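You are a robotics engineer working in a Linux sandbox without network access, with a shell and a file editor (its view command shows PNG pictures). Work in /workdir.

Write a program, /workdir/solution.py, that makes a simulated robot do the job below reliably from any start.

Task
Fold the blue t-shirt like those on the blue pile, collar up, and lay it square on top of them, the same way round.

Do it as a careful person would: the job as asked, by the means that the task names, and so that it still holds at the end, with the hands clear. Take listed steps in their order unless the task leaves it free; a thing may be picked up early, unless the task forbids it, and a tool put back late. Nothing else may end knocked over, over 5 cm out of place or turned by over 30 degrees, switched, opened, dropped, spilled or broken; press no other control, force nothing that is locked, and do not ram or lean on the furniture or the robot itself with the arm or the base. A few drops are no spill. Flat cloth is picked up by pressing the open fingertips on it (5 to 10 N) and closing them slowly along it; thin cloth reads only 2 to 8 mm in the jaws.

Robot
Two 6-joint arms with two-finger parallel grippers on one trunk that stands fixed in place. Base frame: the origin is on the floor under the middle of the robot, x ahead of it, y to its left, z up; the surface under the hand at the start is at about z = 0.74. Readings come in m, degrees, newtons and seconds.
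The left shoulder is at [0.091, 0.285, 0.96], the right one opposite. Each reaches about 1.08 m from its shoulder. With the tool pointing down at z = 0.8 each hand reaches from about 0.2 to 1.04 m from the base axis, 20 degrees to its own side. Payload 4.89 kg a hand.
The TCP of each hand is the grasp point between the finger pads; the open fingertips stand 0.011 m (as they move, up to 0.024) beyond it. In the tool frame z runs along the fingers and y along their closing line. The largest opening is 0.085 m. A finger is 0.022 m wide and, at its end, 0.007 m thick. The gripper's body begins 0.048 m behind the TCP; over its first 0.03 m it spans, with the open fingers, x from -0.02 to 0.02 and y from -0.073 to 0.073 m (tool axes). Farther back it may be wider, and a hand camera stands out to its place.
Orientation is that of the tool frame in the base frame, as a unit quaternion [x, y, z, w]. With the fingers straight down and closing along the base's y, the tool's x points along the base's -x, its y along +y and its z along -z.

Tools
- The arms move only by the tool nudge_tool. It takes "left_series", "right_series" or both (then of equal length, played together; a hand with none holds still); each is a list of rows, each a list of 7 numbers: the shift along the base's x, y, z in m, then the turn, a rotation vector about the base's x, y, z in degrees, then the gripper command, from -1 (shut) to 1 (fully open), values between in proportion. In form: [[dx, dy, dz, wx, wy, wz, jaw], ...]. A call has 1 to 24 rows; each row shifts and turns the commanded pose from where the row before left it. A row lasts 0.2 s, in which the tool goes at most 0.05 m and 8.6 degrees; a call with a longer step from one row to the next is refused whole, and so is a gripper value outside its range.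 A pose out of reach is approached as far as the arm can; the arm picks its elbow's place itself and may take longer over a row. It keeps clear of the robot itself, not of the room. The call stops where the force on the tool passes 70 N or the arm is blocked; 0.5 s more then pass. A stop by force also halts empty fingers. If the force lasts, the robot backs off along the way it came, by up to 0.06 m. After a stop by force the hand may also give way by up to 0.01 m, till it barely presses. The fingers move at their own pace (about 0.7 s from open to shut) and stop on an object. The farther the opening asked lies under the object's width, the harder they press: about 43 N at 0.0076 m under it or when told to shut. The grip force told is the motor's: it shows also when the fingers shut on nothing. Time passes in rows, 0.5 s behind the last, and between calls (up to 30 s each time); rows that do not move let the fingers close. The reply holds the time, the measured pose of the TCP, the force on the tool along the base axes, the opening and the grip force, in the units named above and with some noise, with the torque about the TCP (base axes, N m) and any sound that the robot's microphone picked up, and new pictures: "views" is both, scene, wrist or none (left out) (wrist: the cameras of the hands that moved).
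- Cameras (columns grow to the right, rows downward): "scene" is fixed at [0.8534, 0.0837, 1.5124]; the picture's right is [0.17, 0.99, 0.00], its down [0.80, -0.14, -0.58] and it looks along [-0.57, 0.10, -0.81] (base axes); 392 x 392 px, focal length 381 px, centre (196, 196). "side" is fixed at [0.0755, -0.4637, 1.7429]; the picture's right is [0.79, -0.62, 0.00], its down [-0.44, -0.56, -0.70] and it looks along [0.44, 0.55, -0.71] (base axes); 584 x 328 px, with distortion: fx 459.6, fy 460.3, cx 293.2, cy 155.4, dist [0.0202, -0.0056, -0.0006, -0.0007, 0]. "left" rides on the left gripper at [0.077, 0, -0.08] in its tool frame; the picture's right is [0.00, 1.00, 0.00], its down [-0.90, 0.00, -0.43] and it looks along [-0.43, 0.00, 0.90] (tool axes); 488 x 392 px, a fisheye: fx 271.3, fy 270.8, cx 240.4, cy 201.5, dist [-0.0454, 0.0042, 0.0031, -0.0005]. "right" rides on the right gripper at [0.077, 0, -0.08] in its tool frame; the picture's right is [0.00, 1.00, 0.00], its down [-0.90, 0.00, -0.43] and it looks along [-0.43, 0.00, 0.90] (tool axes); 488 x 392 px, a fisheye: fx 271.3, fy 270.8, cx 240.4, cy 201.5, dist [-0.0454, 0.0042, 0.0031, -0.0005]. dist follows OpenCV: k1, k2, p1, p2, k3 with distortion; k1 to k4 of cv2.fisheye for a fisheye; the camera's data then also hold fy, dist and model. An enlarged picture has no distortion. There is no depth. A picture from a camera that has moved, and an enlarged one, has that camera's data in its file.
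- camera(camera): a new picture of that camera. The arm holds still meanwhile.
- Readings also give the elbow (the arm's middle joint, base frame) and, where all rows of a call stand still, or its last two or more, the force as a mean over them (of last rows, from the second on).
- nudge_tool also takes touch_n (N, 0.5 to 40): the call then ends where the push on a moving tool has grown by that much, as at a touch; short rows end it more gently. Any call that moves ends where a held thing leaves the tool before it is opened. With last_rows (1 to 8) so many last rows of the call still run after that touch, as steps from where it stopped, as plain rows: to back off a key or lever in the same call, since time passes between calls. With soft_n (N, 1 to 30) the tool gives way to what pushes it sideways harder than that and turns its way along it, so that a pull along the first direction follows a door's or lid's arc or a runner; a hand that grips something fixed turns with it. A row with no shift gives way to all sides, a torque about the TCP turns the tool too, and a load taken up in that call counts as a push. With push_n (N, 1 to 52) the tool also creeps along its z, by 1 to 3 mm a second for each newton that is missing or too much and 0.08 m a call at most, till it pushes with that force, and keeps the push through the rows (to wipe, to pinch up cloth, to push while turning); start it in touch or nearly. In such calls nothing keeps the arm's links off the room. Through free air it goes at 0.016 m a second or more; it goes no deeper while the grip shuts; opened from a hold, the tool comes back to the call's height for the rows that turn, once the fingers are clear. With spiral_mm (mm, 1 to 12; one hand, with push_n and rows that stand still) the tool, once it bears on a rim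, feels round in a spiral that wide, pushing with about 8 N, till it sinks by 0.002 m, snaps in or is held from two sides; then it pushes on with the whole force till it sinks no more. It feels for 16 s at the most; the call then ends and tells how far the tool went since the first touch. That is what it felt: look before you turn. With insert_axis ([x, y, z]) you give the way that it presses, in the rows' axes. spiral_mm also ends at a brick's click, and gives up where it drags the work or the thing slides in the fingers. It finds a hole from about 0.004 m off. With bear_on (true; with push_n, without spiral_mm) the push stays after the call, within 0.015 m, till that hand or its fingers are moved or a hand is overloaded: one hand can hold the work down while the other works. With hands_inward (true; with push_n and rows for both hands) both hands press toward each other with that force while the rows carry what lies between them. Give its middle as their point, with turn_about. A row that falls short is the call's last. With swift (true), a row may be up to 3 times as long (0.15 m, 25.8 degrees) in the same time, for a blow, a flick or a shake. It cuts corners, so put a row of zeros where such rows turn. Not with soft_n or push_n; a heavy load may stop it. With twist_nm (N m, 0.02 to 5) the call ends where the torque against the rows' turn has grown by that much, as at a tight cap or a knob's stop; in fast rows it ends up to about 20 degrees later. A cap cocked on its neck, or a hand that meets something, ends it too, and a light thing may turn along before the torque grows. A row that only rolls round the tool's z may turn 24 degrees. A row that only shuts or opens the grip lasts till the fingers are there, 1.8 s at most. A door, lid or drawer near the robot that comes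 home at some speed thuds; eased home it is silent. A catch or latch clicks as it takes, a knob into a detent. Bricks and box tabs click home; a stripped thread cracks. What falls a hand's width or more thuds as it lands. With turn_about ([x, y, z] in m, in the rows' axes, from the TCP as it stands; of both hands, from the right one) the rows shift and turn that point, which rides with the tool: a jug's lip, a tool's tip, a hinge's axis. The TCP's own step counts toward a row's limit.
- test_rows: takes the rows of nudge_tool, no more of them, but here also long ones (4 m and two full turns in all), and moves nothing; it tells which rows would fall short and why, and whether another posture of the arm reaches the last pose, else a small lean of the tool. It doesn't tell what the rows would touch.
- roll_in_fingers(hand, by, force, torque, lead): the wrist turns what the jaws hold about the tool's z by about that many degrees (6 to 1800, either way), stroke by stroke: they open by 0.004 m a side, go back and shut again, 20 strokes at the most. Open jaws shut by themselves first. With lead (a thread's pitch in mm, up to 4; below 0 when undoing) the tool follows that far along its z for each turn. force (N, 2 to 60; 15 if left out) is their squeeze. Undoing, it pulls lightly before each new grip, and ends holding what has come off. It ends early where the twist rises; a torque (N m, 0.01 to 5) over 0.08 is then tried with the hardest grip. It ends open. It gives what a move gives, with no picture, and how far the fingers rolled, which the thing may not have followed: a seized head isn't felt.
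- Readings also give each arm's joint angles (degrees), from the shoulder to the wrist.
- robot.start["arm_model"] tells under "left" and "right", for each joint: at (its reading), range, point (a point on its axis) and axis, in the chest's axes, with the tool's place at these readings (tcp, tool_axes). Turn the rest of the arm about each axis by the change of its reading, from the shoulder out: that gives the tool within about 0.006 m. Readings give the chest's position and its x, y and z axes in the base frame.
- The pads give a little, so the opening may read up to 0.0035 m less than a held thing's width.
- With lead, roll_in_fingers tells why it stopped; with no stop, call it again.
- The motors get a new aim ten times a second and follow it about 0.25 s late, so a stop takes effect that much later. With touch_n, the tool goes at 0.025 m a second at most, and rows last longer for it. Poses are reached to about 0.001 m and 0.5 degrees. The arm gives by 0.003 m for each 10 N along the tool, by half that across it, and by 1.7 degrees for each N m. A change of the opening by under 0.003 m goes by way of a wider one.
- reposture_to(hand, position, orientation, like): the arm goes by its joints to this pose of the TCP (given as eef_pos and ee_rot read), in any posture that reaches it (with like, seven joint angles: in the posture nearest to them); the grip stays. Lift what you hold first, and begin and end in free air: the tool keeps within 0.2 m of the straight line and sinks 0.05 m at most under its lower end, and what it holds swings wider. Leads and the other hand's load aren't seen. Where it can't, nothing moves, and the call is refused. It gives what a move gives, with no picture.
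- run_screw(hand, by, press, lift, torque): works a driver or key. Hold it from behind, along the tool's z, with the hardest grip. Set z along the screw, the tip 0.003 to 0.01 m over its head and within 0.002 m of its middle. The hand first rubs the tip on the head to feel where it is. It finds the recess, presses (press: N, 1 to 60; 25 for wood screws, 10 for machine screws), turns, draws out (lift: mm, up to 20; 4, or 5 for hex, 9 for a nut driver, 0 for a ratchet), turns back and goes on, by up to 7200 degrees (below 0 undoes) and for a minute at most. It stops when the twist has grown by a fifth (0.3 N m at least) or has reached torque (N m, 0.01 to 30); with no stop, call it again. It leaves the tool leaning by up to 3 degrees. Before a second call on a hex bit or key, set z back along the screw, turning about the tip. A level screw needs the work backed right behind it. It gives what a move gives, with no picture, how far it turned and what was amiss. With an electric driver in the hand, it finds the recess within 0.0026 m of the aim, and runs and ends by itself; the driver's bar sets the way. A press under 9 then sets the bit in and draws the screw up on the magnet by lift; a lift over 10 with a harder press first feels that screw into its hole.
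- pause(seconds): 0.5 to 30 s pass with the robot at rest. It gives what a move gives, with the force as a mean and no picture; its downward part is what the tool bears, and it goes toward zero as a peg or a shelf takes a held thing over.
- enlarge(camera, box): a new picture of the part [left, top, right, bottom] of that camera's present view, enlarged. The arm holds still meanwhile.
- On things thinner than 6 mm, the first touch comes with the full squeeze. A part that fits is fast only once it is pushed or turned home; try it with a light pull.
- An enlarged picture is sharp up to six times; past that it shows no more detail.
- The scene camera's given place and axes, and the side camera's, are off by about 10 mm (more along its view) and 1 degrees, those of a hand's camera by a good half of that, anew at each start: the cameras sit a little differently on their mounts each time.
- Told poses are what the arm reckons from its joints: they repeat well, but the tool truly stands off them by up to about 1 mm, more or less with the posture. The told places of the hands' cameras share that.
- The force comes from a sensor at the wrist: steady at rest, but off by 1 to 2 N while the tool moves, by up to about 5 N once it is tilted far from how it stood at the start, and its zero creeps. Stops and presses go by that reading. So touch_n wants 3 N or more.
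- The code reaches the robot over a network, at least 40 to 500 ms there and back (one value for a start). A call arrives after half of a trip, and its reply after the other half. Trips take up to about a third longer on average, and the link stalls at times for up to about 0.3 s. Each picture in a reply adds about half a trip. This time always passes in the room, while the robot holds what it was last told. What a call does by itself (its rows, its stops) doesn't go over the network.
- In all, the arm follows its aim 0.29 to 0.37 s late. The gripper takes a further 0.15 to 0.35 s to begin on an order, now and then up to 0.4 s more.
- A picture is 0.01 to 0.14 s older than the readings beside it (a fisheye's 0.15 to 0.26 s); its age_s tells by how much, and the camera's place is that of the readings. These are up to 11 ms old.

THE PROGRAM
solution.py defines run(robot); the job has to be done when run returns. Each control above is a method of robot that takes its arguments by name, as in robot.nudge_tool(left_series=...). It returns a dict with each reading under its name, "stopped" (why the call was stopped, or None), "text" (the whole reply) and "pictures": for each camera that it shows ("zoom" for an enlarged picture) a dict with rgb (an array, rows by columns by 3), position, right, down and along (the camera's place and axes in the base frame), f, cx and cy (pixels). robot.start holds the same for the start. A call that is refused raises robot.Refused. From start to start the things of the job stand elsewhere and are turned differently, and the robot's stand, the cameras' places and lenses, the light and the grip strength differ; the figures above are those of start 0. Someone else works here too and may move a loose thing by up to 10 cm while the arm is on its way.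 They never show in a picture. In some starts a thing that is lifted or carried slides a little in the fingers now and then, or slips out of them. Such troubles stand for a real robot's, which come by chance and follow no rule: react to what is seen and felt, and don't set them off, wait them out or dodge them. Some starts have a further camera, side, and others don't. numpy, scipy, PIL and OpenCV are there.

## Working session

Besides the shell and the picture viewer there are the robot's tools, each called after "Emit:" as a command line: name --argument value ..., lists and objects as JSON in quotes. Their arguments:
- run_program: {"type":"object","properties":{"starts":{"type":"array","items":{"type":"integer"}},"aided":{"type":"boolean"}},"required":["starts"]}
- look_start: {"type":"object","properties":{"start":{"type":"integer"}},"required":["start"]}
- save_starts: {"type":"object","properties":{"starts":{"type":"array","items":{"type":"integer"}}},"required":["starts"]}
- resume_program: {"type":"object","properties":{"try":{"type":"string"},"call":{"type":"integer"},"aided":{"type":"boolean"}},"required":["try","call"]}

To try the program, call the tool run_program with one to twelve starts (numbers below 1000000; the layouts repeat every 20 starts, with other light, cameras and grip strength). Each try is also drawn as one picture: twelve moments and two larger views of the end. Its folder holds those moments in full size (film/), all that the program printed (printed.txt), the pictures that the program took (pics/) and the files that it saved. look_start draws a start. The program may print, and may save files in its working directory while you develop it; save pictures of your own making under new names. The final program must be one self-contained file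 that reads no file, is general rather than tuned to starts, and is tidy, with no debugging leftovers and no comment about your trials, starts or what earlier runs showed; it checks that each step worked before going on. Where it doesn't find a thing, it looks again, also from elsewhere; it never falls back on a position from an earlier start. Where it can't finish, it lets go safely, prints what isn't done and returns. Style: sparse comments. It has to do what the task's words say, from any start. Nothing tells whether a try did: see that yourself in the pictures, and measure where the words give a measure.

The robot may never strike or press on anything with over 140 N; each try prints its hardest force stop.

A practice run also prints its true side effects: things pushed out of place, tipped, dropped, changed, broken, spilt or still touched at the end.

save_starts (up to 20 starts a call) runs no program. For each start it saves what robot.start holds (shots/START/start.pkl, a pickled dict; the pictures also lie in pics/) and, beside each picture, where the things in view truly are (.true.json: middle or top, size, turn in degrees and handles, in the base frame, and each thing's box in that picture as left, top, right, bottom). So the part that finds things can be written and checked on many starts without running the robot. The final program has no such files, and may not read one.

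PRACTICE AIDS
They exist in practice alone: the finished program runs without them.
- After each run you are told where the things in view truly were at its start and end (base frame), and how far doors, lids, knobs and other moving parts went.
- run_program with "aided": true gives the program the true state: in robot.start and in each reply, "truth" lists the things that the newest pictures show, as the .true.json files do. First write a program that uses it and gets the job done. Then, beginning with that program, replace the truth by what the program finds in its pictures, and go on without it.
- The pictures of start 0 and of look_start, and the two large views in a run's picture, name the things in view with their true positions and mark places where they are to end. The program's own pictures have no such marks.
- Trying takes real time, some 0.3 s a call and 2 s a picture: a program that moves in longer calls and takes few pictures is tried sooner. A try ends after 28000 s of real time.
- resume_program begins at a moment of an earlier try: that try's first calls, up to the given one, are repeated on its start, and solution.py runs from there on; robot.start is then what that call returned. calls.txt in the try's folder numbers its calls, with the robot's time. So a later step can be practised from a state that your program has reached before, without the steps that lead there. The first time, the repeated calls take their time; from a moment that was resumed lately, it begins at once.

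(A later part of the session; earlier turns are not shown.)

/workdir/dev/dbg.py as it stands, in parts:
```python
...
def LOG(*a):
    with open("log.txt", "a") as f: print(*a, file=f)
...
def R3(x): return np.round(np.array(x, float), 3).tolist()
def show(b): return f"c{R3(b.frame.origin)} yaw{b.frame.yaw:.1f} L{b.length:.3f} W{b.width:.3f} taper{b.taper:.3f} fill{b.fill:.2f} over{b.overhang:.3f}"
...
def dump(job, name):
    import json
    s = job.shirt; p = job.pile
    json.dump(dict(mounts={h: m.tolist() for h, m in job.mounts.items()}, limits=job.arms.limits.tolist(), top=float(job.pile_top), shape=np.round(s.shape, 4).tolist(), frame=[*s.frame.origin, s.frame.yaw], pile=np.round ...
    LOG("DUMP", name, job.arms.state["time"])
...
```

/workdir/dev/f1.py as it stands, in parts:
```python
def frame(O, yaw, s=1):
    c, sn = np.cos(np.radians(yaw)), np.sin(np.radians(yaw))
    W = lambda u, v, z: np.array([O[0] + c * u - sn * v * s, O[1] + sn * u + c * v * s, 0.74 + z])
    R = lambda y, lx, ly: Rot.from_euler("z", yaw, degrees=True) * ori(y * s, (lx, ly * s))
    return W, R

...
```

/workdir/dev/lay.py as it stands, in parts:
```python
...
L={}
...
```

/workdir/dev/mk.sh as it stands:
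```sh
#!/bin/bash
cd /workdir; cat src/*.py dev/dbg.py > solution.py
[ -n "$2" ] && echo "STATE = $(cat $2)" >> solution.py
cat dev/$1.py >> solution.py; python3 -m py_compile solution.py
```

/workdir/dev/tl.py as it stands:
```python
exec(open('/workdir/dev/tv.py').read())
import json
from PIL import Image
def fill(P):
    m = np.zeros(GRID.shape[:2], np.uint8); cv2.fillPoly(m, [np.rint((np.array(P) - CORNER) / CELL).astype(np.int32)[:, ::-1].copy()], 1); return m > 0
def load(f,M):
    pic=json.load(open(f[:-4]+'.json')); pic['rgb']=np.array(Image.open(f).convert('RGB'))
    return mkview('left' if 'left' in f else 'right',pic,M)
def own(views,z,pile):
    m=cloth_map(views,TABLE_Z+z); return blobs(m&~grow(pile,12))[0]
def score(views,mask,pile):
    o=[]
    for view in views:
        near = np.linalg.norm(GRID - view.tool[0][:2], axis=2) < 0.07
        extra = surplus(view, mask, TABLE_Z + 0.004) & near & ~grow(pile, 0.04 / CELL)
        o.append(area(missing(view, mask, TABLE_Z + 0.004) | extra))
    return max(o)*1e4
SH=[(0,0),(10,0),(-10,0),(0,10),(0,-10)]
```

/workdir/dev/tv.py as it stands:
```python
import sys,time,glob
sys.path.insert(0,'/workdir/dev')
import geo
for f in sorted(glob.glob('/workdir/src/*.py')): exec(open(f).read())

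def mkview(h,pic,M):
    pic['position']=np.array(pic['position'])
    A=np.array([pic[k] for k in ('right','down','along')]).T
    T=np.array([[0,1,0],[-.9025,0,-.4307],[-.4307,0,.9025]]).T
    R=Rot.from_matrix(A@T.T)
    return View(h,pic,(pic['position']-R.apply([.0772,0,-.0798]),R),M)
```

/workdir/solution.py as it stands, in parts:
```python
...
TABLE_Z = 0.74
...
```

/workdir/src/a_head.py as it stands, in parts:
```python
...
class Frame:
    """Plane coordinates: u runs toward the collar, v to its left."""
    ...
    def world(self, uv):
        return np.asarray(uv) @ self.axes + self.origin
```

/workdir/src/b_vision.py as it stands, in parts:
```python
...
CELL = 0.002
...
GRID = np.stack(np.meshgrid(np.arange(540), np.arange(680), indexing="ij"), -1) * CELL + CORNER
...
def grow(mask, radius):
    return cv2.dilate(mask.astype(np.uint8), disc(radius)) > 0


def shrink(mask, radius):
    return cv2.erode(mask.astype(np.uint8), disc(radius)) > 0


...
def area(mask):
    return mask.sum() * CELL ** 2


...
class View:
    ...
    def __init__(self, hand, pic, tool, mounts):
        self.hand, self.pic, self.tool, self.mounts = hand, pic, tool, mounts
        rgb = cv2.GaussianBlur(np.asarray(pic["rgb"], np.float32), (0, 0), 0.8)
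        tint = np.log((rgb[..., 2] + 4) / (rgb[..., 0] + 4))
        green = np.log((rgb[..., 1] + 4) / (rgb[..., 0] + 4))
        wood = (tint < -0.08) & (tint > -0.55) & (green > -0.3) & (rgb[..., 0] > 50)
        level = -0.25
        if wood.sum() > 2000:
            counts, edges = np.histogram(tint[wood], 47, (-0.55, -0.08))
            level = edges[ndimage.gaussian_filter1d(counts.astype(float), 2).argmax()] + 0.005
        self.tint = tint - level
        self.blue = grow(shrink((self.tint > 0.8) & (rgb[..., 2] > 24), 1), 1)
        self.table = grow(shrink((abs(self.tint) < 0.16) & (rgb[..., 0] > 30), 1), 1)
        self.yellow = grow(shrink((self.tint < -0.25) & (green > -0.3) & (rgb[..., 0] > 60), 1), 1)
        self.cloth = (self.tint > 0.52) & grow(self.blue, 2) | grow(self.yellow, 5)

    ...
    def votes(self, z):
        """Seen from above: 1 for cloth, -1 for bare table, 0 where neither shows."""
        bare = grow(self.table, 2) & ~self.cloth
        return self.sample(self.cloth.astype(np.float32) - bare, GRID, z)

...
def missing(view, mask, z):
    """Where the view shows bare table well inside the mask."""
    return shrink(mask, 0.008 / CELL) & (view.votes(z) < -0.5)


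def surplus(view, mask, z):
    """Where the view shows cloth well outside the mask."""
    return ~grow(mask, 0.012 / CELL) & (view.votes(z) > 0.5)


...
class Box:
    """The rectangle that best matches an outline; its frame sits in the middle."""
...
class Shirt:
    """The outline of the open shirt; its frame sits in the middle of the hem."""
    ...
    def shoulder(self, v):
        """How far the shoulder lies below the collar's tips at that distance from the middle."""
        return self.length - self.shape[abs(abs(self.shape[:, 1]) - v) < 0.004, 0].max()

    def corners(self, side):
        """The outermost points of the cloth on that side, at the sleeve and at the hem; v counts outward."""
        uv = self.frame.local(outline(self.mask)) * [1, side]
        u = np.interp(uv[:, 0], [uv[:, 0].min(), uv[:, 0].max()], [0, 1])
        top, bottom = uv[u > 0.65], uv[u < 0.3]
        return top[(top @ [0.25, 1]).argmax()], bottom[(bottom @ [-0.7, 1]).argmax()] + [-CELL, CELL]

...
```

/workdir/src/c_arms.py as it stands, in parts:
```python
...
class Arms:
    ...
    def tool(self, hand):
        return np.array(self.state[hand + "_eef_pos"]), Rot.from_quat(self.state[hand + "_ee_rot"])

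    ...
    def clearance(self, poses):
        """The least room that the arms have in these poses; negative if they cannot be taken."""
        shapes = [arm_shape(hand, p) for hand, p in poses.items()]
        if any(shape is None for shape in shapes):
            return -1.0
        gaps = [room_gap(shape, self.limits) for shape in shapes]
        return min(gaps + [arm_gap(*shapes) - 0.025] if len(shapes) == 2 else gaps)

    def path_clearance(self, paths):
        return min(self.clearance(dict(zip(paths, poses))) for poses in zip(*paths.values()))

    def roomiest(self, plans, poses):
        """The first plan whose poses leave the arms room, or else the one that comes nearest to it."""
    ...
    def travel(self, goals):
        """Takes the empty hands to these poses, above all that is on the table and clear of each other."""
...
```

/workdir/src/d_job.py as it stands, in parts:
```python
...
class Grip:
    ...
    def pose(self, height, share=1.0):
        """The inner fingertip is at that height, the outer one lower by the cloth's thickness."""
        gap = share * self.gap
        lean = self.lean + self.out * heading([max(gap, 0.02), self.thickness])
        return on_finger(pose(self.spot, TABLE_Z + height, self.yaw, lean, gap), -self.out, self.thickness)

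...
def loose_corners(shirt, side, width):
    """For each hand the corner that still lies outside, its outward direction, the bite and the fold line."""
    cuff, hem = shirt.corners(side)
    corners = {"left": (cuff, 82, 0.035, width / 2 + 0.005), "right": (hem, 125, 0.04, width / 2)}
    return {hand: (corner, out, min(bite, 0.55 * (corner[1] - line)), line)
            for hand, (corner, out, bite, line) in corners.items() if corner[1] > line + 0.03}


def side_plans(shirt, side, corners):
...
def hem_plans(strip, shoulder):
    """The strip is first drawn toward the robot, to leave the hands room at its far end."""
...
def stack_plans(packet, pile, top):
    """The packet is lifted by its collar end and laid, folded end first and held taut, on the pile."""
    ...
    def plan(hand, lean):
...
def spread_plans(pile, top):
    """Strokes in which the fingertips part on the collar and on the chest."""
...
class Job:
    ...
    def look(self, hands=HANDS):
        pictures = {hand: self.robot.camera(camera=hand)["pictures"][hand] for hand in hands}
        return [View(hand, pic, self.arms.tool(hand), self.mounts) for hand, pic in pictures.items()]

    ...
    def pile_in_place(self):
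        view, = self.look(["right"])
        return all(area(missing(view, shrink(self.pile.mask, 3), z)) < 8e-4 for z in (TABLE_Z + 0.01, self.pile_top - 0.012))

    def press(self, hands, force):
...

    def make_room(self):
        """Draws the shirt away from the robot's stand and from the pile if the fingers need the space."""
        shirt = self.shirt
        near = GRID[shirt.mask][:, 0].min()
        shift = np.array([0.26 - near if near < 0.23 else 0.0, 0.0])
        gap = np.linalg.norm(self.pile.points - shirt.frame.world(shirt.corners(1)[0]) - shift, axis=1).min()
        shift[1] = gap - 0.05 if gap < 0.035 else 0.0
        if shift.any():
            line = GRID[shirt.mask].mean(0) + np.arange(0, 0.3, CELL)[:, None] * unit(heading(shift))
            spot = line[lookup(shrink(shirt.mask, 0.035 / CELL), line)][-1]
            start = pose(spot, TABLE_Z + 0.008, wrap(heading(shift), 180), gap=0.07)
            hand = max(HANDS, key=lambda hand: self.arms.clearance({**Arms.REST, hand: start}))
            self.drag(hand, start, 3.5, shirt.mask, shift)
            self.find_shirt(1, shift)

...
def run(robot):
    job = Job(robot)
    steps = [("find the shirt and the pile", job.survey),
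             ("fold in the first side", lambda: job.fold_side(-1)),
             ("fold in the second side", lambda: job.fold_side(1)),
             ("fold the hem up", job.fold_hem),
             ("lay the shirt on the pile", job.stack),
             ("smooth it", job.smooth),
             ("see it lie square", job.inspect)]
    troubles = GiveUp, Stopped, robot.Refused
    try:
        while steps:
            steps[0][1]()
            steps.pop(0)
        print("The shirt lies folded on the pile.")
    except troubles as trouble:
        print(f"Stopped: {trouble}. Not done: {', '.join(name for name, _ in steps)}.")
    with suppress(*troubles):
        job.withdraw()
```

View /workdir/my/s.png

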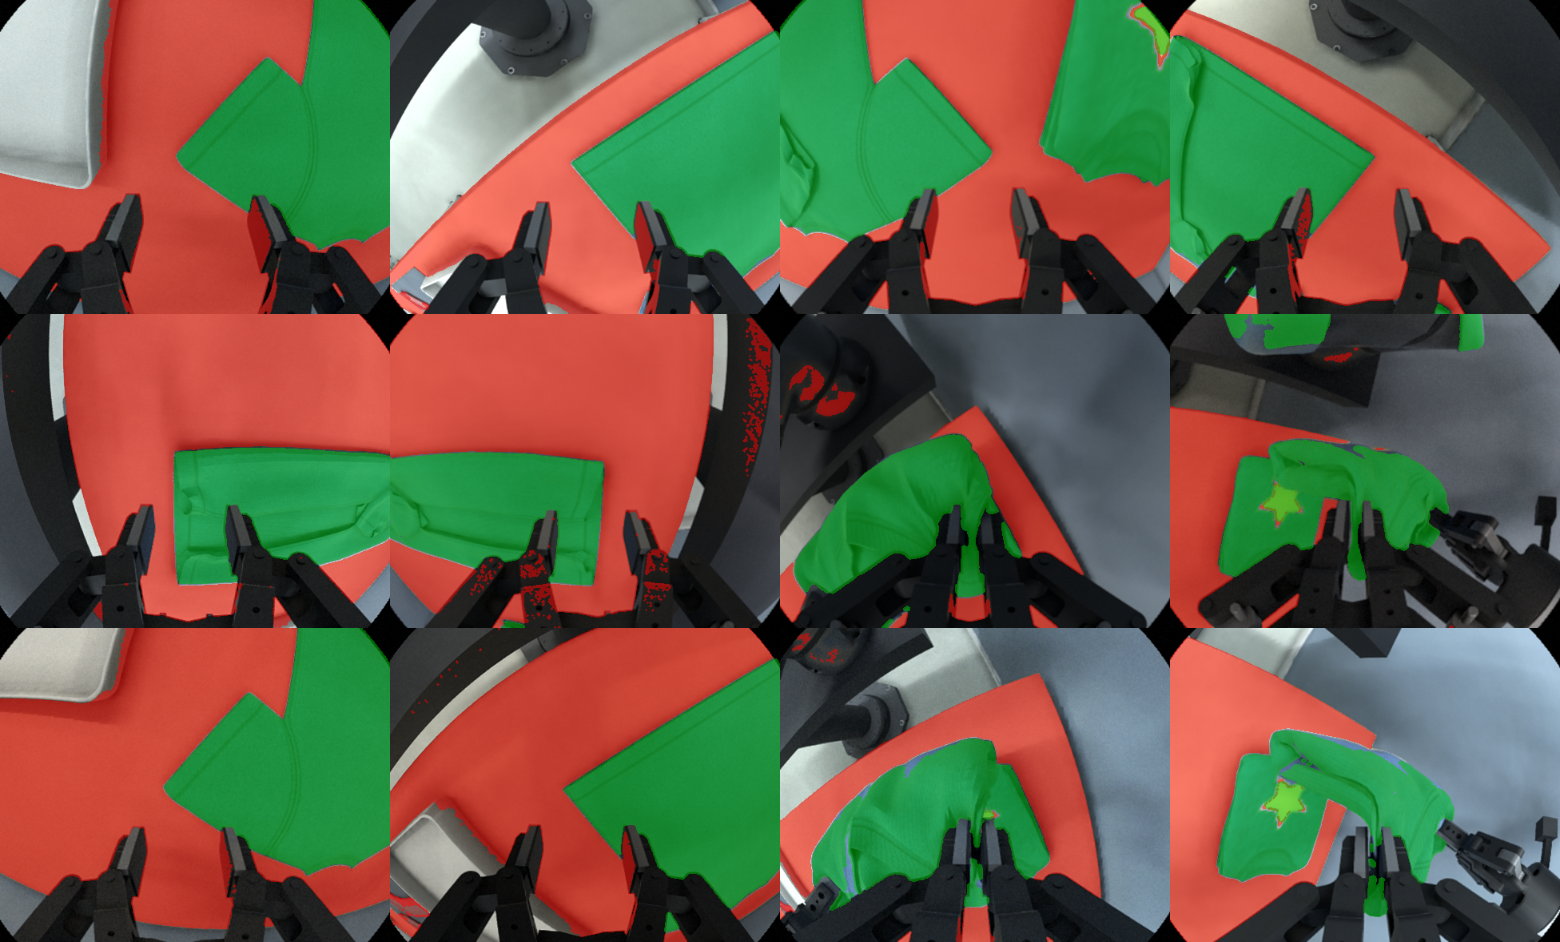

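```bash
cd /workdir; python3 - <<'EOF'
s=open('src/b_vision.py').read()
s=s.replace('''        level = -0.25
''','''        level, dark = -0.25, 50
''').replace('''.argmax()] + 0.005
''','''.argmax()] + 0.005
            dark = 0.42 * np.median(rgb[wood, 0])
''').replace("(abs(self.tint) < 0.16) & (rgb[..., 0] > 30), 1), 1)","(abs(self.tint) < 0.16) & (rgb[..., 0] > dark), 2), 2)")
s=s.replace("return shrink(mask, 0.008 / CELL) & (view.votes(z) < -0.5)","return shrink(mask, 0.008 / CELL) & grow(shrink(view.votes(z) < -0.5, 3), 3)")
open('src/b_vision.py','w').write(s)
EOF
python3 dev/t10.py | cut -c1-140
```

```text
0 0.1/8.5 2.4/12.7 0.0/8.1 0.0/10.8 [ 0.  28.8  6.1 14.6 40.8] [2.4, 0.8, 0.5, 0.7] [0.9, 0.8, 2.8, 0.7] [[[0.338, 0.258], [0.004, 0.165]], 
1 0.0/8.8 1.4/10.2 0.0/7.5 0.0/9.2 [ 0.  20.4  4.3  6.4 41.2] [3.2, 0.8, 0.5, 0.6] [0.7, 0.7, 3.0, 0.7] [[[0.341, 0.255], [0.005, 0.167]], 0
2 0.0/6.4 2.3/8.3 0.0/6.2 0.2/9.2 [ 0.  36.4  4.4  9.6 33. ] [1.8, 0.6, 0.6, 0.5] [0.6, 0.6, 2.9, 0.6] [[[0.338, 0.255], [0.002, 0.166]], 0,
3 0.0/5.8 0.0/6.7 0.0/7.3 0.0/9.4 [ 0.  32.   3.3 17.2 38.7] [3.3, 0.7, 0.8, 0.6] [0.6, 0.6, 3.4, 0.9] [[[0.343, 0.257], [0.002, 0.165]], 0,
4 0.0/13.1 0.0/6.3 0.0/6.9 0.0/9.4 [ 0.  28.4  8.4 18.3 36.4] [2.4, 0.7, 0.6, 0.6] [0.8, 0.7, 2.8, 0.8] [[[0.341, 0.257], [0.003, 0.166]], 0
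5 0.0/9.0 1.0/9.3 0.0/8.5 0.0/8.9 [ 0.  31.2  4.4 15.8 39.5] [1.4, 0.7, 0.5, 0.6] [0.7, 0.6, 2.1, 0.7] [[[0.34, 0.256], [0.003, 0.165]], 0, 
6 0.0/6.4 3.4/9.7 0.0/7.8 0.2/9.7 [ 0.   0.2  6.4 13.1 35.2] [2.3, 0.8, 0.7, 0.7] [0.6, 0.6, 2.9, 0.7] [[[0.336, 0.258], [0.002, 0.165]], 0,
7 0.0/6.8 1.4/8.9 0.0/6.7 0.0/7.7 [ 0.   0.  10.4  0.  37.7] [2.0, 0.7, 0.7, 0.7] [0.7, 0.6, 2.3, 0.8] [[[0.335, 0.258], [0.003, 0.164]], 0,
8 0.1/11.3 0.0/9.6 0.0/6.8 0.0/7.4 [ 0.   5.7  9.4 19.2 41.8] [2.0, 0.7, 0.5, 0.5] [0.6, 0.8, 2.9, 0.6] [[[0.338, 0.257], [0.004, 0.164]], 0
9 0.0/6.9 2.0/8.2 0.0/8.0 0.0/10.2 [ 0.  23.6  3.6 20.8 38.3] [3.9, 1.0, 0.6, 0.7] [0.9, 0.6, 3.5, 0.7] [[[0.338, 0.258], [0.003, 0.165]], 0
10 0.0/6.8 0.0/6.5 0.0/7.4 0.0/11.5 [ 0.  28.4  6.6 22.1 36.8] [3.1, 1.1, 0.5, 0.9] [0.7, 0.6, 3.2, 0.7] [[[0.34, 0.255], [0.003, 0.165]], 0
11 1.2/12.5 0.1/9.0 0.0/6.5 0.0/8.8 [ 0.  24.7  3.1  9.  40.3] [2.5, 0.5, 0.5, 0.6] [0.8, 0.7, 3.1, 0.8] [[[0.338, 0.257], [0.003, 0.165]], 
```

```bash
cd /workdir; cat > dev/t11.py <<'EOF'
exec(open('/workdir/dev/tl.py').read())
for n in (6,0,2,9):
    d=f'/workdir/runs/024_start{n}'; S=json.load(open(d+'/s0.json')); M={h:np.array(m) for h,m in S['mounts'].items()}
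    Ls=sorted(glob.glob(d+'/pics/*_left.png')); Rs=sorted(glob.glob(d+'/pics/*_right.png'))
    Ls=Ls[:-2]; del Ls[-6]
    V=lambda k:[load(Ls[k],M),load(Rs[k],M)]
    pile=fill(S['pile']); m1=own(V(-10),.004,pile)
    for v in V(-9):
        near = np.linalg.norm(GRID - v.tool[0][:2], axis=2) < 0.07
        a=missing(v,m1,.744); b=surplus(v,m1,.744)&near&~grow(pile,20)
        print(n,v.hand,v.tool[0][:2].round(2),[(round(area(x)*1e4,1),GRID[x].mean(0).round(3)) for x in (a,b) if x.any()])
EOF
python3 dev/t11.py
```

```text
6 left [0.62 0.27] []
6 right [0.29 0.17] [(np.float64(3.4), array([0.718, 0.021]))]
0 left [0.66 0.37] []
0 right [0.32 0.29] [(np.float64(2.4), array([0.735, 0.112]))]
2 left [0.59 0.28] []
2 right [0.27 0.18] [(np.float64(2.3), array([0.685, 0.031]))]
9 left [0.65 0.25] []
9 right [0.33 0.14] [(np.float64(2.0), array([0.752, 0.015]))]
```

```bash
cd /workdir; python3 - <<'EOF'
s=open('src/d_job.py').read()
s=s.replace('''            near = np.linalg.norm(GRID - view.tool[0][:2], axis=2) < 0.07
            extra = surplus(view, mask, TABLE_Z + 0.004) & near & ~grow(self.pile.mask, 0.04 / CELL)
            if area(missing(view, mask, TABLE_Z + 0.004) | extra) > 3e-4:
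''','''            distance = np.linalg.norm(GRID - view.tool[0][:2], axis=2)
            extra = surplus(view, mask, TABLE_Z + 0.004) & ~grow(self.pile.mask, 0.04 / CELL)
            if area(missing(view, mask, TABLE_Z + 0.004) & (distance < 0.2) | extra & (distance < 0.07)) > 3e-4:
''').replace('''        return all(area(missing(view, shrink(self.pile.mask, 3), z)) < 8e-4 for z in (TABLE_Z + 0.01, self.pile_top - 0.012))
''','''        core = shrink(self.pile.mask, 3)
        return all(area(missing(view, core, z)) < 3e-4 for z in (TABLE_Z + 0.01, self.pile_top - 0.012))
''')
open('src/d_job.py','w').write(s)
EOF
cat > dev/e20.py <<'EOF'

def after(name, f):
    orig = getattr(Job, name)
    def w(self, *a, **k):
        r = orig(self, *a, **k); f(self, r, *a); return r
    setattr(Job, name, w)
after("survey", lambda j, r: (LOG("limits", j.arms.limits, "top", j.pile_top), dump(j, "s0")))
after("find_pile", lambda j, r: LOG("pile", show(j.pile)))
after("find_packet", lambda j, r, *a: (LOG("packet", r, show(j.packet)), dump(j, "s4" if abs(j.packet.frame.yaw) > 90 else "s3")))
after("find_shirt", lambda j, r, *a: LOG("shirt", R3(j.shirt.frame.origin), round(j.shirt.frame.yaw, 1), R3(j.shirt.corners(-1)), R3(j.shirt.corners(1))))
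after("fold_side", lambda j, r, side: (side > 0 and LOG("strip", show(Box(j.shirt.mask, 0))), dump(j, "s2" if side > 0 else "s1")))
after("in_place", lambda j, r, *a: r or LOG("MOVED"))
after("pile_in_place", lambda j, r: r or LOG("MOVED PILE"))
after("lay_over", lambda j, r, *a: r or LOG("MOVED/FAILED lay_over"))
JOB = []
after("__init__", lambda j, r, *a: JOB.append(j))
_carry = Arms.carry
def carry(self, paths):
    r = _carry(self, paths)
    if len(paths) == 2 and len(paths["left"]) == 6 and paths["left"][-1][1] > 0.33 and paths["left"][-1][2] > 0.79:
        JOB[0].look(); dump(JOB[0], "s5")
    return r
Arms.carry = carry
def peek(j):
    j.arms.travel({**Arms.REST, "left": pose(j.pile.frame.origin + [0.02, -0.01], j.pile_top + 0.2, 0, (18, -12))}); j.look(["left"])
after("stack", lambda j, r: (peek(j), dump(j, "s6")))
def front(j, r):
    j.arms.travel({"left": pose(j.pile.frame.world([0.15, -0.06]), j.pile_top + 0.07, 0, (35, -25))}); j.look(["left"])
after("inspect", front)
EOF
bash dev/mk.sh e20; cat > dev/t7.py <<'EOF'
exec(open('/workdir/dev/tl.py').read())
from lay import L
class R: start={}
sh=np.array([[-.111,-.088],[.093,-.088],[.115,-.05],[.1,0],[.115,.05],[.093,.088],[-.111,.088]])
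d=json.load(open('/workdir/runs/009_start0/s0.json'))
for n,l in L.items():
    arms=Arms(R)
    arms.limits=np.array([l['tray'][0]+.48,.59 if l['tray'][1]<-.36 else .64 if l['tray'][1]<-.3 else .71 if n==1 else .69])
    pile=Box(fill(Frame(l['pile'],l['pyaw']).world(sh)),0)
    packet=Box(fill(Frame([.585,l['hem'][1]+.3*np.sin(np.radians(l['yaw']))],180).world(sh)),180)
    P=lambda plan:{h:[g.pose(.12),g.pose(0)]+(a+b)[::2]+lv[-2:] for h,(g,a,b,lv) in plan.items()}
    p=arms.roomiest(stack_plans(packet,pile,.782),P)
    full=arms.path_clearance({h:a+b+c for h,(g,a,b,c) in p.items()})
    s=arms.roomiest(spread_plans(pile,.782),lambda p:p)
    F=Frame([max(l['hem'][0],.23),l['hem'][1]],l['yaw']); shirt=Shirt(fill(F.world(d['shape']))); o=[]
    for side in (-1,1): o.append(arms.path_clearance(P(arms.roomiest(side_plans(shirt,side,loose_corners(shirt,side,.18)),P))))
    q=np.array(d['shape']); q[:,1]=np.clip(q[:,1],-.09,.09); o.append(arms.path_clearance(P(arms.roomiest(hem_plans(Box(fill(F.world(q)),0),shirt.shoulder(.088)),P))))
    print(n,[p[h][2][-1][4:6].tolist() for h in p],round(1000*arms.path_clearance(P(p))),round(1000*full),round(1000*arms.path_clearance(s)),np.round(1000*np.array(o)), round(1000*arms.clearance({"left": pose(pile.frame.world([0.15, -0.06]), .87, 0, (35, -25))})),round(1000*arms.clearance({"left": pose(pile.frame.origin + [0.02, -0.01], .98, 0, (18, -12))})))
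EOF
python3 dev/t7.py
```

```text
0 [[10.0, -8.0], [20.0, -43.0]] 11 -8 58 [51. 21. 25.] 133 104
1 [[25.0, -8.0], [20.0, -43.0]] 6 -8 49 [61. 50. 25.] 152 91
2 [[10.0, -30.0], [20.0, -43.0]] 6 -8 11 [ 10.   8. -10.] 109 51
3 [[10.0, -16.0], [20.0, -43.0]] 11 -8 27 [80. 81. 25.] 54 83
4 [[10.0, -16.0], [20.0, -43.0]] 7 -8 19 [41. 23. 19.] 39 77
5 [[10.0, -16.0], [20.0, -43.0]] 9 -8 29 [39. 23. 20.] 79 85
6 [[10.0, -16.0], [20.0, -43.0]] 11 -8 32 [59. 48. 25.] 134 66
7 [[10.0, -16.0], [20.0, -43.0]] 11 -8 24 [19. 25. 11.] 64 64
8 [[25.0, -8.0], [20.0, -43.0]] 4 -8 41 [29. 28. 22.] 134 82
9 [[-10.0, -16.0], [20.0, -43.0]] 5 -8 13 [90. 77. 25.] 107 62
10 [[10.0, -24.0], [20.0, -43.0]] 11 -8 16 [  9.   9. -10.] 117 61
11 [[10.0, -24.0], [20.0, -43.0]] 7 -8 8 [45. 48. 25.] 111 58
12 [[10.0, -8.0], [0.0, -52.0]] 11 -8 47 [65. 55. 25.] 81 87
13 [[10.0, -24.0], [20.0, -43.0]] 10 -8 8 [17. 15.  6.] 52 58
14 [[10.0, 0.0], [20.0, -43.0]] 2 -8 49 [72. 60. 25.] 135 100Traceback (most recent call last):
  File "/workdir/dev/t7.py", line 17, in <module>
    q=np.array(d['shape']); q[:,1]=np.clip(q[:,1],-.09,.09); o.append(arms.path_clearance(P(arms.roomiest(hem_plans(Box(fill(F.world(q)),0),shirt.shoulder(.088)),P))))
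                                                                                            ~~~~~~~~~~~~~^^^^^^^^^^^^^^^^^^^^^^^^^^^^^^^^^^^^^^^^^^^^^^^^^^^^^^^^^^^
  File "<string>", line 124, in roomiest
GiveUp: the arms have no room
```

```bash
cd /workdir; sed -i 's/0.26 - near if near < 0.23 else/0.26 - near if near < 0.24 else/' src/d_job.py; python3 - <<'EOF'
s=open('dev/t7.py').read()
s=s.replace("F=Frame([max(l['hem'][0],.23),","near=l['hem'][0]-.166*abs(np.sin(np.radians(l['yaw']))); print(round(near,3),end=' '); F=Frame([l['hem'][0]+(.255-near if near<.24 else -.005),")
open('dev/t7.py','w').write(s)
EOF
python3 dev/t7.py; bash dev/mk.sh e20
```

```text
0.314 0 [[10.0, -8.0], [20.0, -43.0]] 11 -8 58 [51. 18. 25.] 133 104
0.375 1 [[25.0, -8.0], [20.0, -43.0]] 6 -8 49 [62. 49. 25.] 152 91
0.197 2 [[10.0, -30.0], [20.0, -43.0]] 6 -8 11 [26. 21. 14.] 109 51
0.354 3 [[10.0, -16.0], [20.0, -43.0]] 11 -8 27 [82. 80. 25.] 54 83
0.253 4 [[10.0, -16.0], [20.0, -43.0]] 7 -8 19 [37. 19. 14.] 39 77
0.255 5 [[10.0, -16.0], [20.0, -43.0]] 9 -8 29 [36. 19. 15.] 79 85
0.287 6 [[10.0, -16.0], [20.0, -43.0]] 11 -8 32 [53. 43. 25.] 134 66
0.252 7 [[10.0, -16.0], [20.0, -43.0]] 11 -8 24 [17. 21.  8.] 64 64
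0.267 8 [[25.0, -8.0], [20.0, -43.0]] 4 -8 41 [25. 25. 18.] 134 82
0.321 9 [[-10.0, -16.0], [20.0, -43.0]] 5 -8 13 [86. 71. 25.] 107 62
0.186 10 [[10.0, -24.0], [20.0, -43.0]] 11 -8 16 [21. 22. 13.] 117 61
0.285 11 [[10.0, -24.0], [20.0, -43.0]] 7 -8 8 [40. 44. 25.] 111 58
0.379 12 [[10.0, -8.0], [0.0, -52.0]] 11 -8 47 [66. 53. 25.] 81 87
0.247 13 [[10.0, -24.0], [20.0, -43.0]] 10 -8 8 [14. 12.  0.] 52 58
0.304 14 [[10.0, 0.0], [20.0, -43.0]] 2 -8 49 [68. 56. 25.] 135 100
0.242 Traceback (most recent call last):
  File "/workdir/dev/t7.py", line 17, in <module>
    q=np.array(d['shape']); q[:,1]=np.clip(q[:,1],-.09,.09); o.append(arms.path_clearance(P(arms.roomiest(hem_plans(Box(fill(F.world(q)),0),shirt.shoulder(.088)),P))))
                                                                                            ~~~~~~~~~~~~~^^^^^^^^^^^^^^^^^^^^^^^^^^^^^^^^^^^^^^^^^^^^^^^^^^^^^^^^^^^
  File "<string>", line 124, in roomiest
GiveUp: the arms have no room
```

```bash
cd /workdir; cat > dev/t12.py <<'EOF'
exec(open('/workdir/dev/tl.py').read())
from lay import L
class R: start={}
d=json.load(open('/workdir/runs/009_start0/s0.json'))
q=np.array(d['shape']); q[:,1]=np.clip(q[:,1],-.09,.09)
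P=lambda plan:{h:[g.pose(.12),g.pose(0)]+(a+b)[::2]+lv[-2:] for h,(g,a,b,lv) in plan.items()}
arms=Arms(R); arms.limits=np.array([.88,.69])
for y in (0,.05,.1,.14,.2):
    print(y,[round(1000*max(arms.path_clearance(P(p)) for p in hem_plans(Box(fill(Frame([x,y],0).world(q)),0),.016))) for x in (.23,.24,.25,.26,.28,.3)])
for n in (13,15,16,17,18,19): print(n,L[n]['hem'],L[n]['yaw'])
l=L[15]
for p in list(hem_plans(Box(fill(Frame(l['hem']-[.005,0],l['yaw']).world(q)),0),.016))[:2]: print([round(1000*arms.clearance(dict(zip(p,z)))) for z in zip(*P(p).values())])
EOF
python3 dev/t12.py
```

```text
0 [-10, -3, 6, 15, 25, 25]
0.05 [-10, -3, 6, 15, 25, 25]
0.1 [-1000, -3, 6, 15, 25, 25]
0.14 [-1000, -1000, -1000, -1000, -1000, 25]
0.2 [-1000, -1000, -1000, -1000, -1000, -1000]
13 [0.2485 0.0355] 0.516164229764837
15 [0.2445 0.1075] 0.8602323469173496
16 [ 0.259 -0.009] 4.477879573849648
17 [0.2    0.0355] -2.407413844340109
18 [0.3305 0.0255] 0.8602323469173497
19 [0.3445 0.1195] 2.2356368961462936
[47, -1000, 28, 46, 44, 41, 37, 33, 29, 25, 25, 25]
[60, -1000, 28, 57, 53, 49, 46, 41, 33, 25, 25, 25]
```

```bash
cd /workdir; python3 - <<'EOF'
s=open('src/d_job.py').read()
a=s.index("    def make_room"); b=s.index("        if shift.any():")
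s=s[:a]+'''    def make_room(self, spare=0.0):
        """Draws the shirt away from the robot and from the pile if the hands need the space."""
        shirt = self.shirt
        ahead = 0.26 + 0.8 * max(shirt.frame.origin[1] - 0.07, 0) - GRID[shirt.mask][:, 0].min()
        shift = np.array([ahead if ahead > 0.025 - spare else 0.0, 0.0])
        aside = 0.05 - np.linalg.norm(self.pile.points - shirt.frame.world(shirt.corners(1)[0]) - shift, axis=1).min()
        shift[1] = -aside if aside > 0.025 - spare else 0.0
'''+s[b:]
s=s.replace('''             ("fold in the first side"''','''             ("make room", lambda: job.make_room(0.01)),
             ("fold in the first side"''')
open('src/d_job.py','w').write(s)
s=open('dev/t7.py').read()
s=s.replace("(.255-near if near<.24 else -.005)","(lambda a:a-.005 if a>.015 else -.005)(.26+.8*max(l['hem'][1]-.07,0)-near)").replace("L.items()","list(L.items())[12:]")
open('dev/t7.py','w').write(s)
EOF
python3 dev/t7.py; bash dev/mk.sh e20
```

```text
0.379 12 [[10.0, -8.0], [0.0, -52.0]] 11 -8 47 [66. 53. 25.] 81 87
0.247 13 [[10.0, -24.0], [20.0, -43.0]] 10 -8 8 [14. 12.  0.] 52 58
0.304 14 [[10.0, 0.0], [20.0, -43.0]] 2 -8 49 [68. 56. 25.] 135 100
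0.242 15 [[25.0, -30.0], [20.0, -43.0]] 2 -27 82 [46. 25. 25.] 171 116
0.246 16 [[10.0, -24.0], [20.0, -43.0]] 4 -8 2 [25. 14.  5.] 68 42
0.193 17 [[10.0, -16.0], [20.0, -43.0]] 6 -8 14 [22. 28. 15.] 24 81
0.328 18 [[10.0, -8.0], [20.0, -43.0]] 11 -8 49 [81. 77. 25.] 153 85
0.338 19 [[10.0, 0.0], [20.0, -43.0]] 3 -8 62 [71. 40. 25.] 130 102
```

Emit:
run_program --starts '[12,13,14,15,16,17,18,19,5,7,11,2]' --aided true

```text
start 12: the program ran to its end; ended at 199 s after 101 calls; force stops 0; side effects: none; picture: runs/026_start12/film.png
truly, at the start (base frame, m): blue t-shirt middle [0.619, 0.129, 0.742], its own corners (two of the hem, then the upper outer ends) [[0.396, -0.049, 0.742], [0.379, 0.284, 0.742], [0.721, 0.387, 0.743], [0.747, -0.117, 0.743]], the middle of its top edge [0.822, 0.14, 0.742], 100% lying open; folded blue t-shirt middle [0.617, 0.508, 0.771], turned -102.0 degrees; white order tray middle [0.55, -0.285, 0.76], turned -90.0 degrees; folded blue t-shirt middle [0.627, 0.506, 0.75], turned -105.0 degrees
truly, at the end (base frame, m): blue t-shirt middle [0.615, 0.513, 0.793], its own corners (two of the hem, then the upper outer ends) [[0.709, 0.514, 0.791], [0.685, 0.431, 0.791], [0.651, 0.547, 0.79], [0.616, 0.468, 0.8]], the middle of its top edge [0.708, 0.47, 0.783], 28% lying open; white order tray middle [0.55, -0.285, 0.76], turned -90.0 degrees; folded blue t-shirt middle [0.617, 0.508, 0.771], turned -102.0 degrees; folded blue t-shirt middle [0.627, 0.506, 0.75], turned -105.0 degrees
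Stopped: stopped in row 5 (left hand): the held thing left the tool; the commanded pose is now the measured one. Not done: smooth it, see it lie square.

start 13: the program ran to its end; ended at 207 s after 93 calls; force stops 0; side effects: none; picture: runs/026_start13/film.png
truly, at the start (base frame, m): blue t-shirt middle [0.48, 0.037, 0.742], its own corners (two of the hem, then the upper outer ends) [[0.25, -0.131, 0.742], [0.247, 0.202, 0.742], [0.592, 0.29, 0.743], [0.597, -0.214, 0.743]], the middle of its top edge [0.683, 0.038, 0.742], 100% lying open; folded blue t-shirt middle [0.52, 0.424, 0.771], turned -78.0 degrees; folded blue t-shirt middle [0.531, 0.436, 0.75], turned -81.0 degrees; white order tray middle [0.45, -0.385, 0.76], turned -90.0 degrees
truly, at the end (base frame, m): blue t-shirt middle [0.517, 0.433, 0.793], its own corners (two of the hem, then the upper outer ends) [[0.605, 0.468, 0.793], [0.627, 0.414, 0.798], [0.515, 0.48, 0.79], [0.524, 0.394, 0.793]], the middle of its top edge [0.611, 0.453, 0.787], 26% lying open; folded blue t-shirt middle [0.52, 0.424, 0.771], turned -78.0 degrees; folded blue t-shirt middle [0.531, 0.436, 0.75], turned -81.0 degrees; white order tray middle [0.45, -0.385, 0.76], turned -90.0 degrees
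The shirt lies folded on the pile.

start 14: the program ran to its end; ended at 203 s after 90 calls; force stops 0; side effects: none; picture: runs/026_start14/film.png
truly, at the start (base frame, m): blue t-shirt middle [0.543, 0.017, 0.742], its own corners (two of the hem, then the upper outer ends) [[0.32, -0.16, 0.742], [0.304, 0.173, 0.742], [0.646, 0.275, 0.743], [0.67, -0.229, 0.743]], the middle of its top edge [0.746, 0.027, 0.742], 100% lying open; folded blue t-shirt middle [0.382, 0.373, 0.771], turned -82.0 degrees; folded blue t-shirt middle [0.393, 0.383, 0.75], turned -85.0 degrees; white order tray middle [0.45, -0.385, 0.76], turned -90.0 degrees
truly, at the end (base frame, m): blue t-shirt middle [0.373, 0.381, 0.794], its own corners (two of the hem, then the upper outer ends) [[0.454, 0.433, 0.79], [0.469, 0.344, 0.79], [0.39, 0.423, 0.792], [0.39, 0.338, 0.797]], the middle of its top edge [0.48, 0.399, 0.784], 27% lying open; folded blue t-shirt middle [0.382, 0.373, 0.771], turned -82.0 degrees; folded blue t-shirt middle [0.393, 0.383, 0.75], turned -85.0 degrees; white order tray middle [0.45, -0.385, 0.76], turned -90.0 degrees
The shirt lies folded on the pile.

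start 15: the program ran to its end; ended at 171 s after 102 calls; force stops 0; side effects: kid tee is still touched; picture: runs/026_start15/film.png
truly, at the start (base frame, m): blue t-shirt middle [0.476, 0.111, 0.742], its own corners (two of the hem, then the upper outer ends) [[0.247, -0.059, 0.742], [0.242, 0.274, 0.742], [0.587, 0.365, 0.743], [0.595, -0.139, 0.743]], the middle of its top edge [0.679, 0.114, 0.742], 100% lying open; folded blue t-shirt middle [0.344, 0.5, 0.771], turned -88.0 degrees; folded blue t-shirt middle [0.355, 0.505, 0.75], turned -90.0 degrees; white order tray middle [0.4, -0.285, 0.76], turned -90.0 degrees
truly, at the end (base frame, m): blue t-shirt middle [0.223, 0.412, 0.777], its own corners (two of the hem, then the upper outer ends) [[0.331, 0.46, 0.799], [0.238, 0.442, 0.818], [0.244, 0.443, 0.8], [0.219, 0.388, 0.766]], the middle of its top edge [0.249, 0.496, 0.799], 20% lying open; white order tray middle [0.4, -0.285, 0.76], turned -90.0 degrees; folded blue t-shirt middle [0.344, 0.5, 0.771], turned -88.0 degrees; folded blue t-shirt middle [0.355, 0.505, 0.75], turned -90.0 degrees
Stopped: an arm was blocked. Not done: lay the shirt on the pile, smooth it, see it lie square.

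start 16: the program ran to its end; ended at 181 s after 91 calls; force stops 0; side effects: none; picture: runs/026_start16/film.png
truly, at the start (base frame, m): blue t-shirt middle [0.49, 0.008, 0.742], its own corners (two of the hem, then the upper outer ends) [[0.272, -0.175, 0.742], [0.246, 0.157, 0.742], [0.585, 0.269, 0.743], [0.624, -0.234, 0.743]], the middle of its top edge [0.692, 0.024, 0.742], 100% lying open; folded blue t-shirt middle [0.512, 0.444, 0.771], turned -89.0 degrees; folded blue t-shirt middle [0.522, 0.447, 0.75], turned -92.0 degrees; white order tray middle [0.45, -0.385, 0.76], turned -90.0 degrees
truly, at the end (base frame, m): blue t-shirt middle [0.512, 0.449, 0.794], its own corners (two of the hem, then the upper outer ends) [[0.611, 0.44, 0.792], [0.61, 0.398, 0.792], [0.537, 0.502, 0.79], [0.516, 0.392, 0.8]], the middle of its top edge [0.604, 0.428, 0.788], 25% lying open; folded blue t-shirt middle [0.512, 0.444, 0.771], turned -89.0 degrees; folded blue t-shirt middle [0.522, 0.447, 0.75], turned -92.0 degrees; white order tray middle [0.45, -0.385, 0.76], turned -90.0 degrees
Stopped: stopped in row 5 (left hand): the held thing left the tool; the commanded pose is now the measured one. Not done: smooth it, see it lie square.

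start 17: the program ran to its end; ended at 223 s after 99 calls; force stops 0; side effects: none; picture: runs/026_start17/film.png
truly, at the start (base frame, m): blue t-shirt middle [0.431, 0.026, 0.742], its own corners (two of the hem, then the upper outer ends) [[0.193, -0.131, 0.742], [0.207, 0.202, 0.742], [0.556, 0.273, 0.743], [0.535, -0.231, 0.743]], the middle of its top edge [0.634, 0.017, 0.742], 100% lying open; folded blue t-shirt middle [0.497, 0.395, 0.771], turned -70.0 degrees; folded blue t-shirt middle [0.506, 0.404, 0.75], turned -72.0 degrees; white order tray middle [0.4, -0.385, 0.76], turned -90.0 degrees
truly, at the end (base frame, m): blue t-shirt middle [0.486, 0.398, 0.796], its own corners (two of the hem, then the upper outer ends) [[0.564, 0.463, 0.787], [0.588, 0.378, 0.792], [0.496, 0.441, 0.786], [0.496, 0.368, 0.793]], the middle of its top edge [0.587, 0.43, 0.784], 27% lying open; folded blue t-shirt middle [0.497, 0.395, 0.771], turned -70.0 degrees; folded blue t-shirt middle [0.506, 0.404, 0.75], turned -72.0 degrees; white order tray middle [0.4, -0.385, 0.76], turned -90.0 degrees
Stopped: stopped in row 4 (left hand): the held thing left the tool; the commanded pose is now the measured one. Not done: see it lie square.

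start 18: the program ran to its end; ended at 206 s after 91 calls; force stops 0; side effects: none; picture: runs/026_start18/film.png
truly, at the start (base frame, m): blue t-shirt middle [0.562, 0.029, 0.742], its own corners (two of the hem, then the upper outer ends) [[0.333, -0.141, 0.742], [0.328, 0.192, 0.742], [0.673, 0.283, 0.743], [0.681, -0.221, 0.743]], the middle of its top edge [0.765, 0.033, 0.742], 100% lying open; white order tray middle [0.45, -0.385, 0.76], turned -90.0 degrees; folded blue t-shirt middle [0.432, 0.392, 0.771], turned -107.0 degrees; folded blue t-shirt middle [0.441, 0.393, 0.75], turned -109.0 degrees
truly, at the end (base frame, m): blue t-shirt middle [0.429, 0.403, 0.794], its own corners (two of the hem, then the upper outer ends) [[0.517, 0.392, 0.791], [0.499, 0.321, 0.791], [0.473, 0.431, 0.79], [0.418, 0.351, 0.8]], the middle of its top edge [0.52, 0.352, 0.783], 27% lying open; folded blue t-shirt middle [0.432, 0.392, 0.771], turned -107.0 degrees; folded blue t-shirt middle [0.441, 0.393, 0.75], turned -109.0 degrees; white order tray middle [0.45, -0.385, 0.76], turned -90.0 degrees
The shirt lies folded on the pile.

start 19: the program ran to its end; ended at 182 s after 89 calls; force stops 0; side effects: none; picture: runs/026_start19/film.png
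truly, at the start (base frame, m): blue t-shirt middle [0.576, 0.128, 0.742], its own corners (two of the hem, then the upper outer ends) [[0.351, -0.047, 0.742], [0.338, 0.286, 0.742], [0.681, 0.385, 0.743], [0.701, -0.12, 0.743]], the middle of its top edge [0.779, 0.136, 0.742], 100% lying open; folded blue t-shirt middle [0.508, 0.496, 0.771], turned -95.0 degrees; white order tray middle [0.5, -0.285, 0.76], turned -90.0 degrees; folded blue t-shirt middle [0.518, 0.495, 0.75], turned -97.0 degrees
truly, at the end (base frame, m): blue t-shirt middle [0.498, 0.498, 0.793], its own corners (two of the hem, then the upper outer ends) [[0.586, 0.502, 0.791], [0.595, 0.436, 0.789], [0.533, 0.545, 0.791], [0.506, 0.452, 0.796]], the middle of its top edge [0.604, 0.487, 0.783], 27% lying open; white order tray middle [0.5, -0.285, 0.76], turned -90.0 degrees; folded blue t-shirt middle [0.508, 0.496, 0.771], turned -95.0 degrees; folded blue t-shirt middle [0.518, 0.495, 0.75], turned -97.0 degrees
Stopped: stopped in row 5 (left hand): the held thing left the tool; the commanded pose is now the measured one. Not done: smooth it, see it lie square.

start 5: the program ran to its end; ended at 160 s after 86 calls; force stops 0; side effects: none; picture: runs/026_start5/film.png
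truly, at the start (base frame, m): blue t-shirt middle [0.501, 0.064, 0.742], its own corners (two of the hem, then the upper outer ends) [[0.287, -0.124, 0.742], [0.255, 0.207, 0.742], [0.591, 0.326, 0.743], [0.64, -0.177, 0.743]], the middle of its top edge [0.703, 0.083, 0.742], 100% lying open; folded blue t-shirt middle [0.442, 0.458, 0.771], turned -75.0 degrees; folded blue t-shirt middle [0.452, 0.47, 0.75], turned -78.0 degrees; white order tray middle [0.4, -0.335, 0.76], turned -90.0 degrees
truly, at the end (base frame, m): blue t-shirt middle [0.438, 0.462, 0.794], its own corners (two of the hem, then the upper outer ends) [[0.525, 0.517, 0.792], [0.546, 0.432, 0.795], [0.451, 0.499, 0.786], [0.457, 0.422, 0.802]], the middle of its top edge [0.542, 0.481, 0.789], 27% lying open; folded blue t-shirt middle [0.442, 0.458, 0.771], turned -75.0 degrees; white order tray middle [0.4, -0.335, 0.76], turned -90.0 degrees; folded blue t-shirt middle [0.452, 0.47, 0.75], turned -78.0 degrees
Stopped: stopped in row 5 (left hand): the held thing left the tool; the commanded pose is now the measured one. Not done: smooth it, see it lie square.

start 7: the program ran to its end; ended at 164 s after 88 calls; force stops 0; side effects: none; picture: runs/026_start7/film.png
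truly, at the start (base frame, m): blue t-shirt middle [0.49, 0.013, 0.742], its own corners (two of the hem, then the upper outer ends) [[0.252, -0.144, 0.742], [0.265, 0.188, 0.742], [0.615, 0.26, 0.743], [0.594, -0.244, 0.742]], the middle of its top edge [0.693, 0.005, 0.742], 100% lying open; folded blue t-shirt middle [0.537, 0.415, 0.771], turned -105.0 degrees; folded blue t-shirt middle [0.547, 0.415, 0.75], turned -108.0 degrees; white order tray middle [0.45, -0.385, 0.76], turned -90.0 degrees
truly, at the end (base frame, m): blue t-shirt middle [0.533, 0.417, 0.794], its own corners (two of the hem, then the upper outer ends) [[0.633, 0.417, 0.791], [0.615, 0.334, 0.796], [0.553, 0.45, 0.786], [0.517, 0.386, 0.792]], the middle of its top edge [0.608, 0.38, 0.79], 27% lying open; folded blue t-shirt middle [0.538, 0.415, 0.771], turned -105.0 degrees; folded blue t-shirt middle [0.547, 0.415, 0.75], turned -108.0 degrees; white order tray middle [0.45, -0.385, 0.76], turned -90.0 degrees
Stopped: stopped in row 5 (left hand): the held thing left the tool; the commanded pose is now the measured one. Not done: smooth it, see it lie square.

start 11: the program ran to its end; ended at 178 s after 87 calls; force stops 0; side effects: none; picture: runs/026_start11/film.png
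truly, at the start (base frame, m): blue t-shirt middle [0.521, 0.037, 0.742], its own corners (two of the hem, then the upper outer ends) [[0.285, -0.124, 0.742], [0.294, 0.209, 0.742], [0.642, 0.286, 0.743], [0.629, -0.218, 0.743]], the middle of its top edge [0.724, 0.032, 0.742], 100% lying open; folded blue t-shirt middle [0.401, 0.429, 0.771], turned -79.0 degrees; white order tray middle [0.45, -0.385, 0.76], turned -90.0 degrees; folded blue t-shirt middle [0.411, 0.441, 0.75], turned -81.0 degrees
truly, at the end (base frame, m): blue t-shirt middle [0.393, 0.441, 0.794], its own corners (two of the hem, then the upper outer ends) [[0.473, 0.483, 0.791], [0.482, 0.41, 0.79], [0.418, 0.497, 0.792], [0.397, 0.398, 0.797]], the middle of its top edge [0.506, 0.448, 0.783], 27% lying open; folded blue t-shirt middle [0.401, 0.429, 0.771], turned -79.0 degrees; folded blue t-shirt middle [0.411, 0.441, 0.75], turned -81.0 degrees; white order tray middle [0.45, -0.385, 0.76], turned -90.0 degrees
Stopped: the shirt stands 0.033 m over the pile's edge. Not done: see it lie square.

start 2: the program ran to its end; ended at 187 s after 103 calls; force stops 0; side effects: none; picture: runs/026_start2/film.png
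truly, at the start (base frame, m): blue t-shirt middle [0.434, 0.031, 0.742], its own corners (two of the hem, then the upper outer ends) [[0.208, -0.143, 0.742], [0.197, 0.19, 0.742], [0.541, 0.287, 0.743], [0.557, -0.217, 0.743]], the middle of its top edge [0.637, 0.038, 0.742], 100% lying open; white order tray middle [0.4, -0.385, 0.76], turned -90.0 degrees; folded blue t-shirt middle [0.353, 0.444, 0.771], turned -84.0 degrees; folded blue t-shirt middle [0.365, 0.453, 0.75], turned -86.0 degrees
truly, at the end (base frame, m): blue t-shirt middle [0.351, 0.452, 0.794], its own corners (two of the hem, then the upper outer ends) [[0.431, 0.489, 0.79], [0.445, 0.415, 0.791], [0.376, 0.494, 0.786], [0.338, 0.431, 0.791]], the middle of its top edge [0.45, 0.452, 0.789], 27% lying open; folded blue t-shirt middle [0.353, 0.444, 0.771], turned -84.0 degrees; white order tray middle [0.4, -0.385, 0.76], turned -90.0 degrees; folded blue t-shirt middle [0.365, 0.453, 0.75], turned -86.0 degrees
The shirt lies folded on the pile.
```

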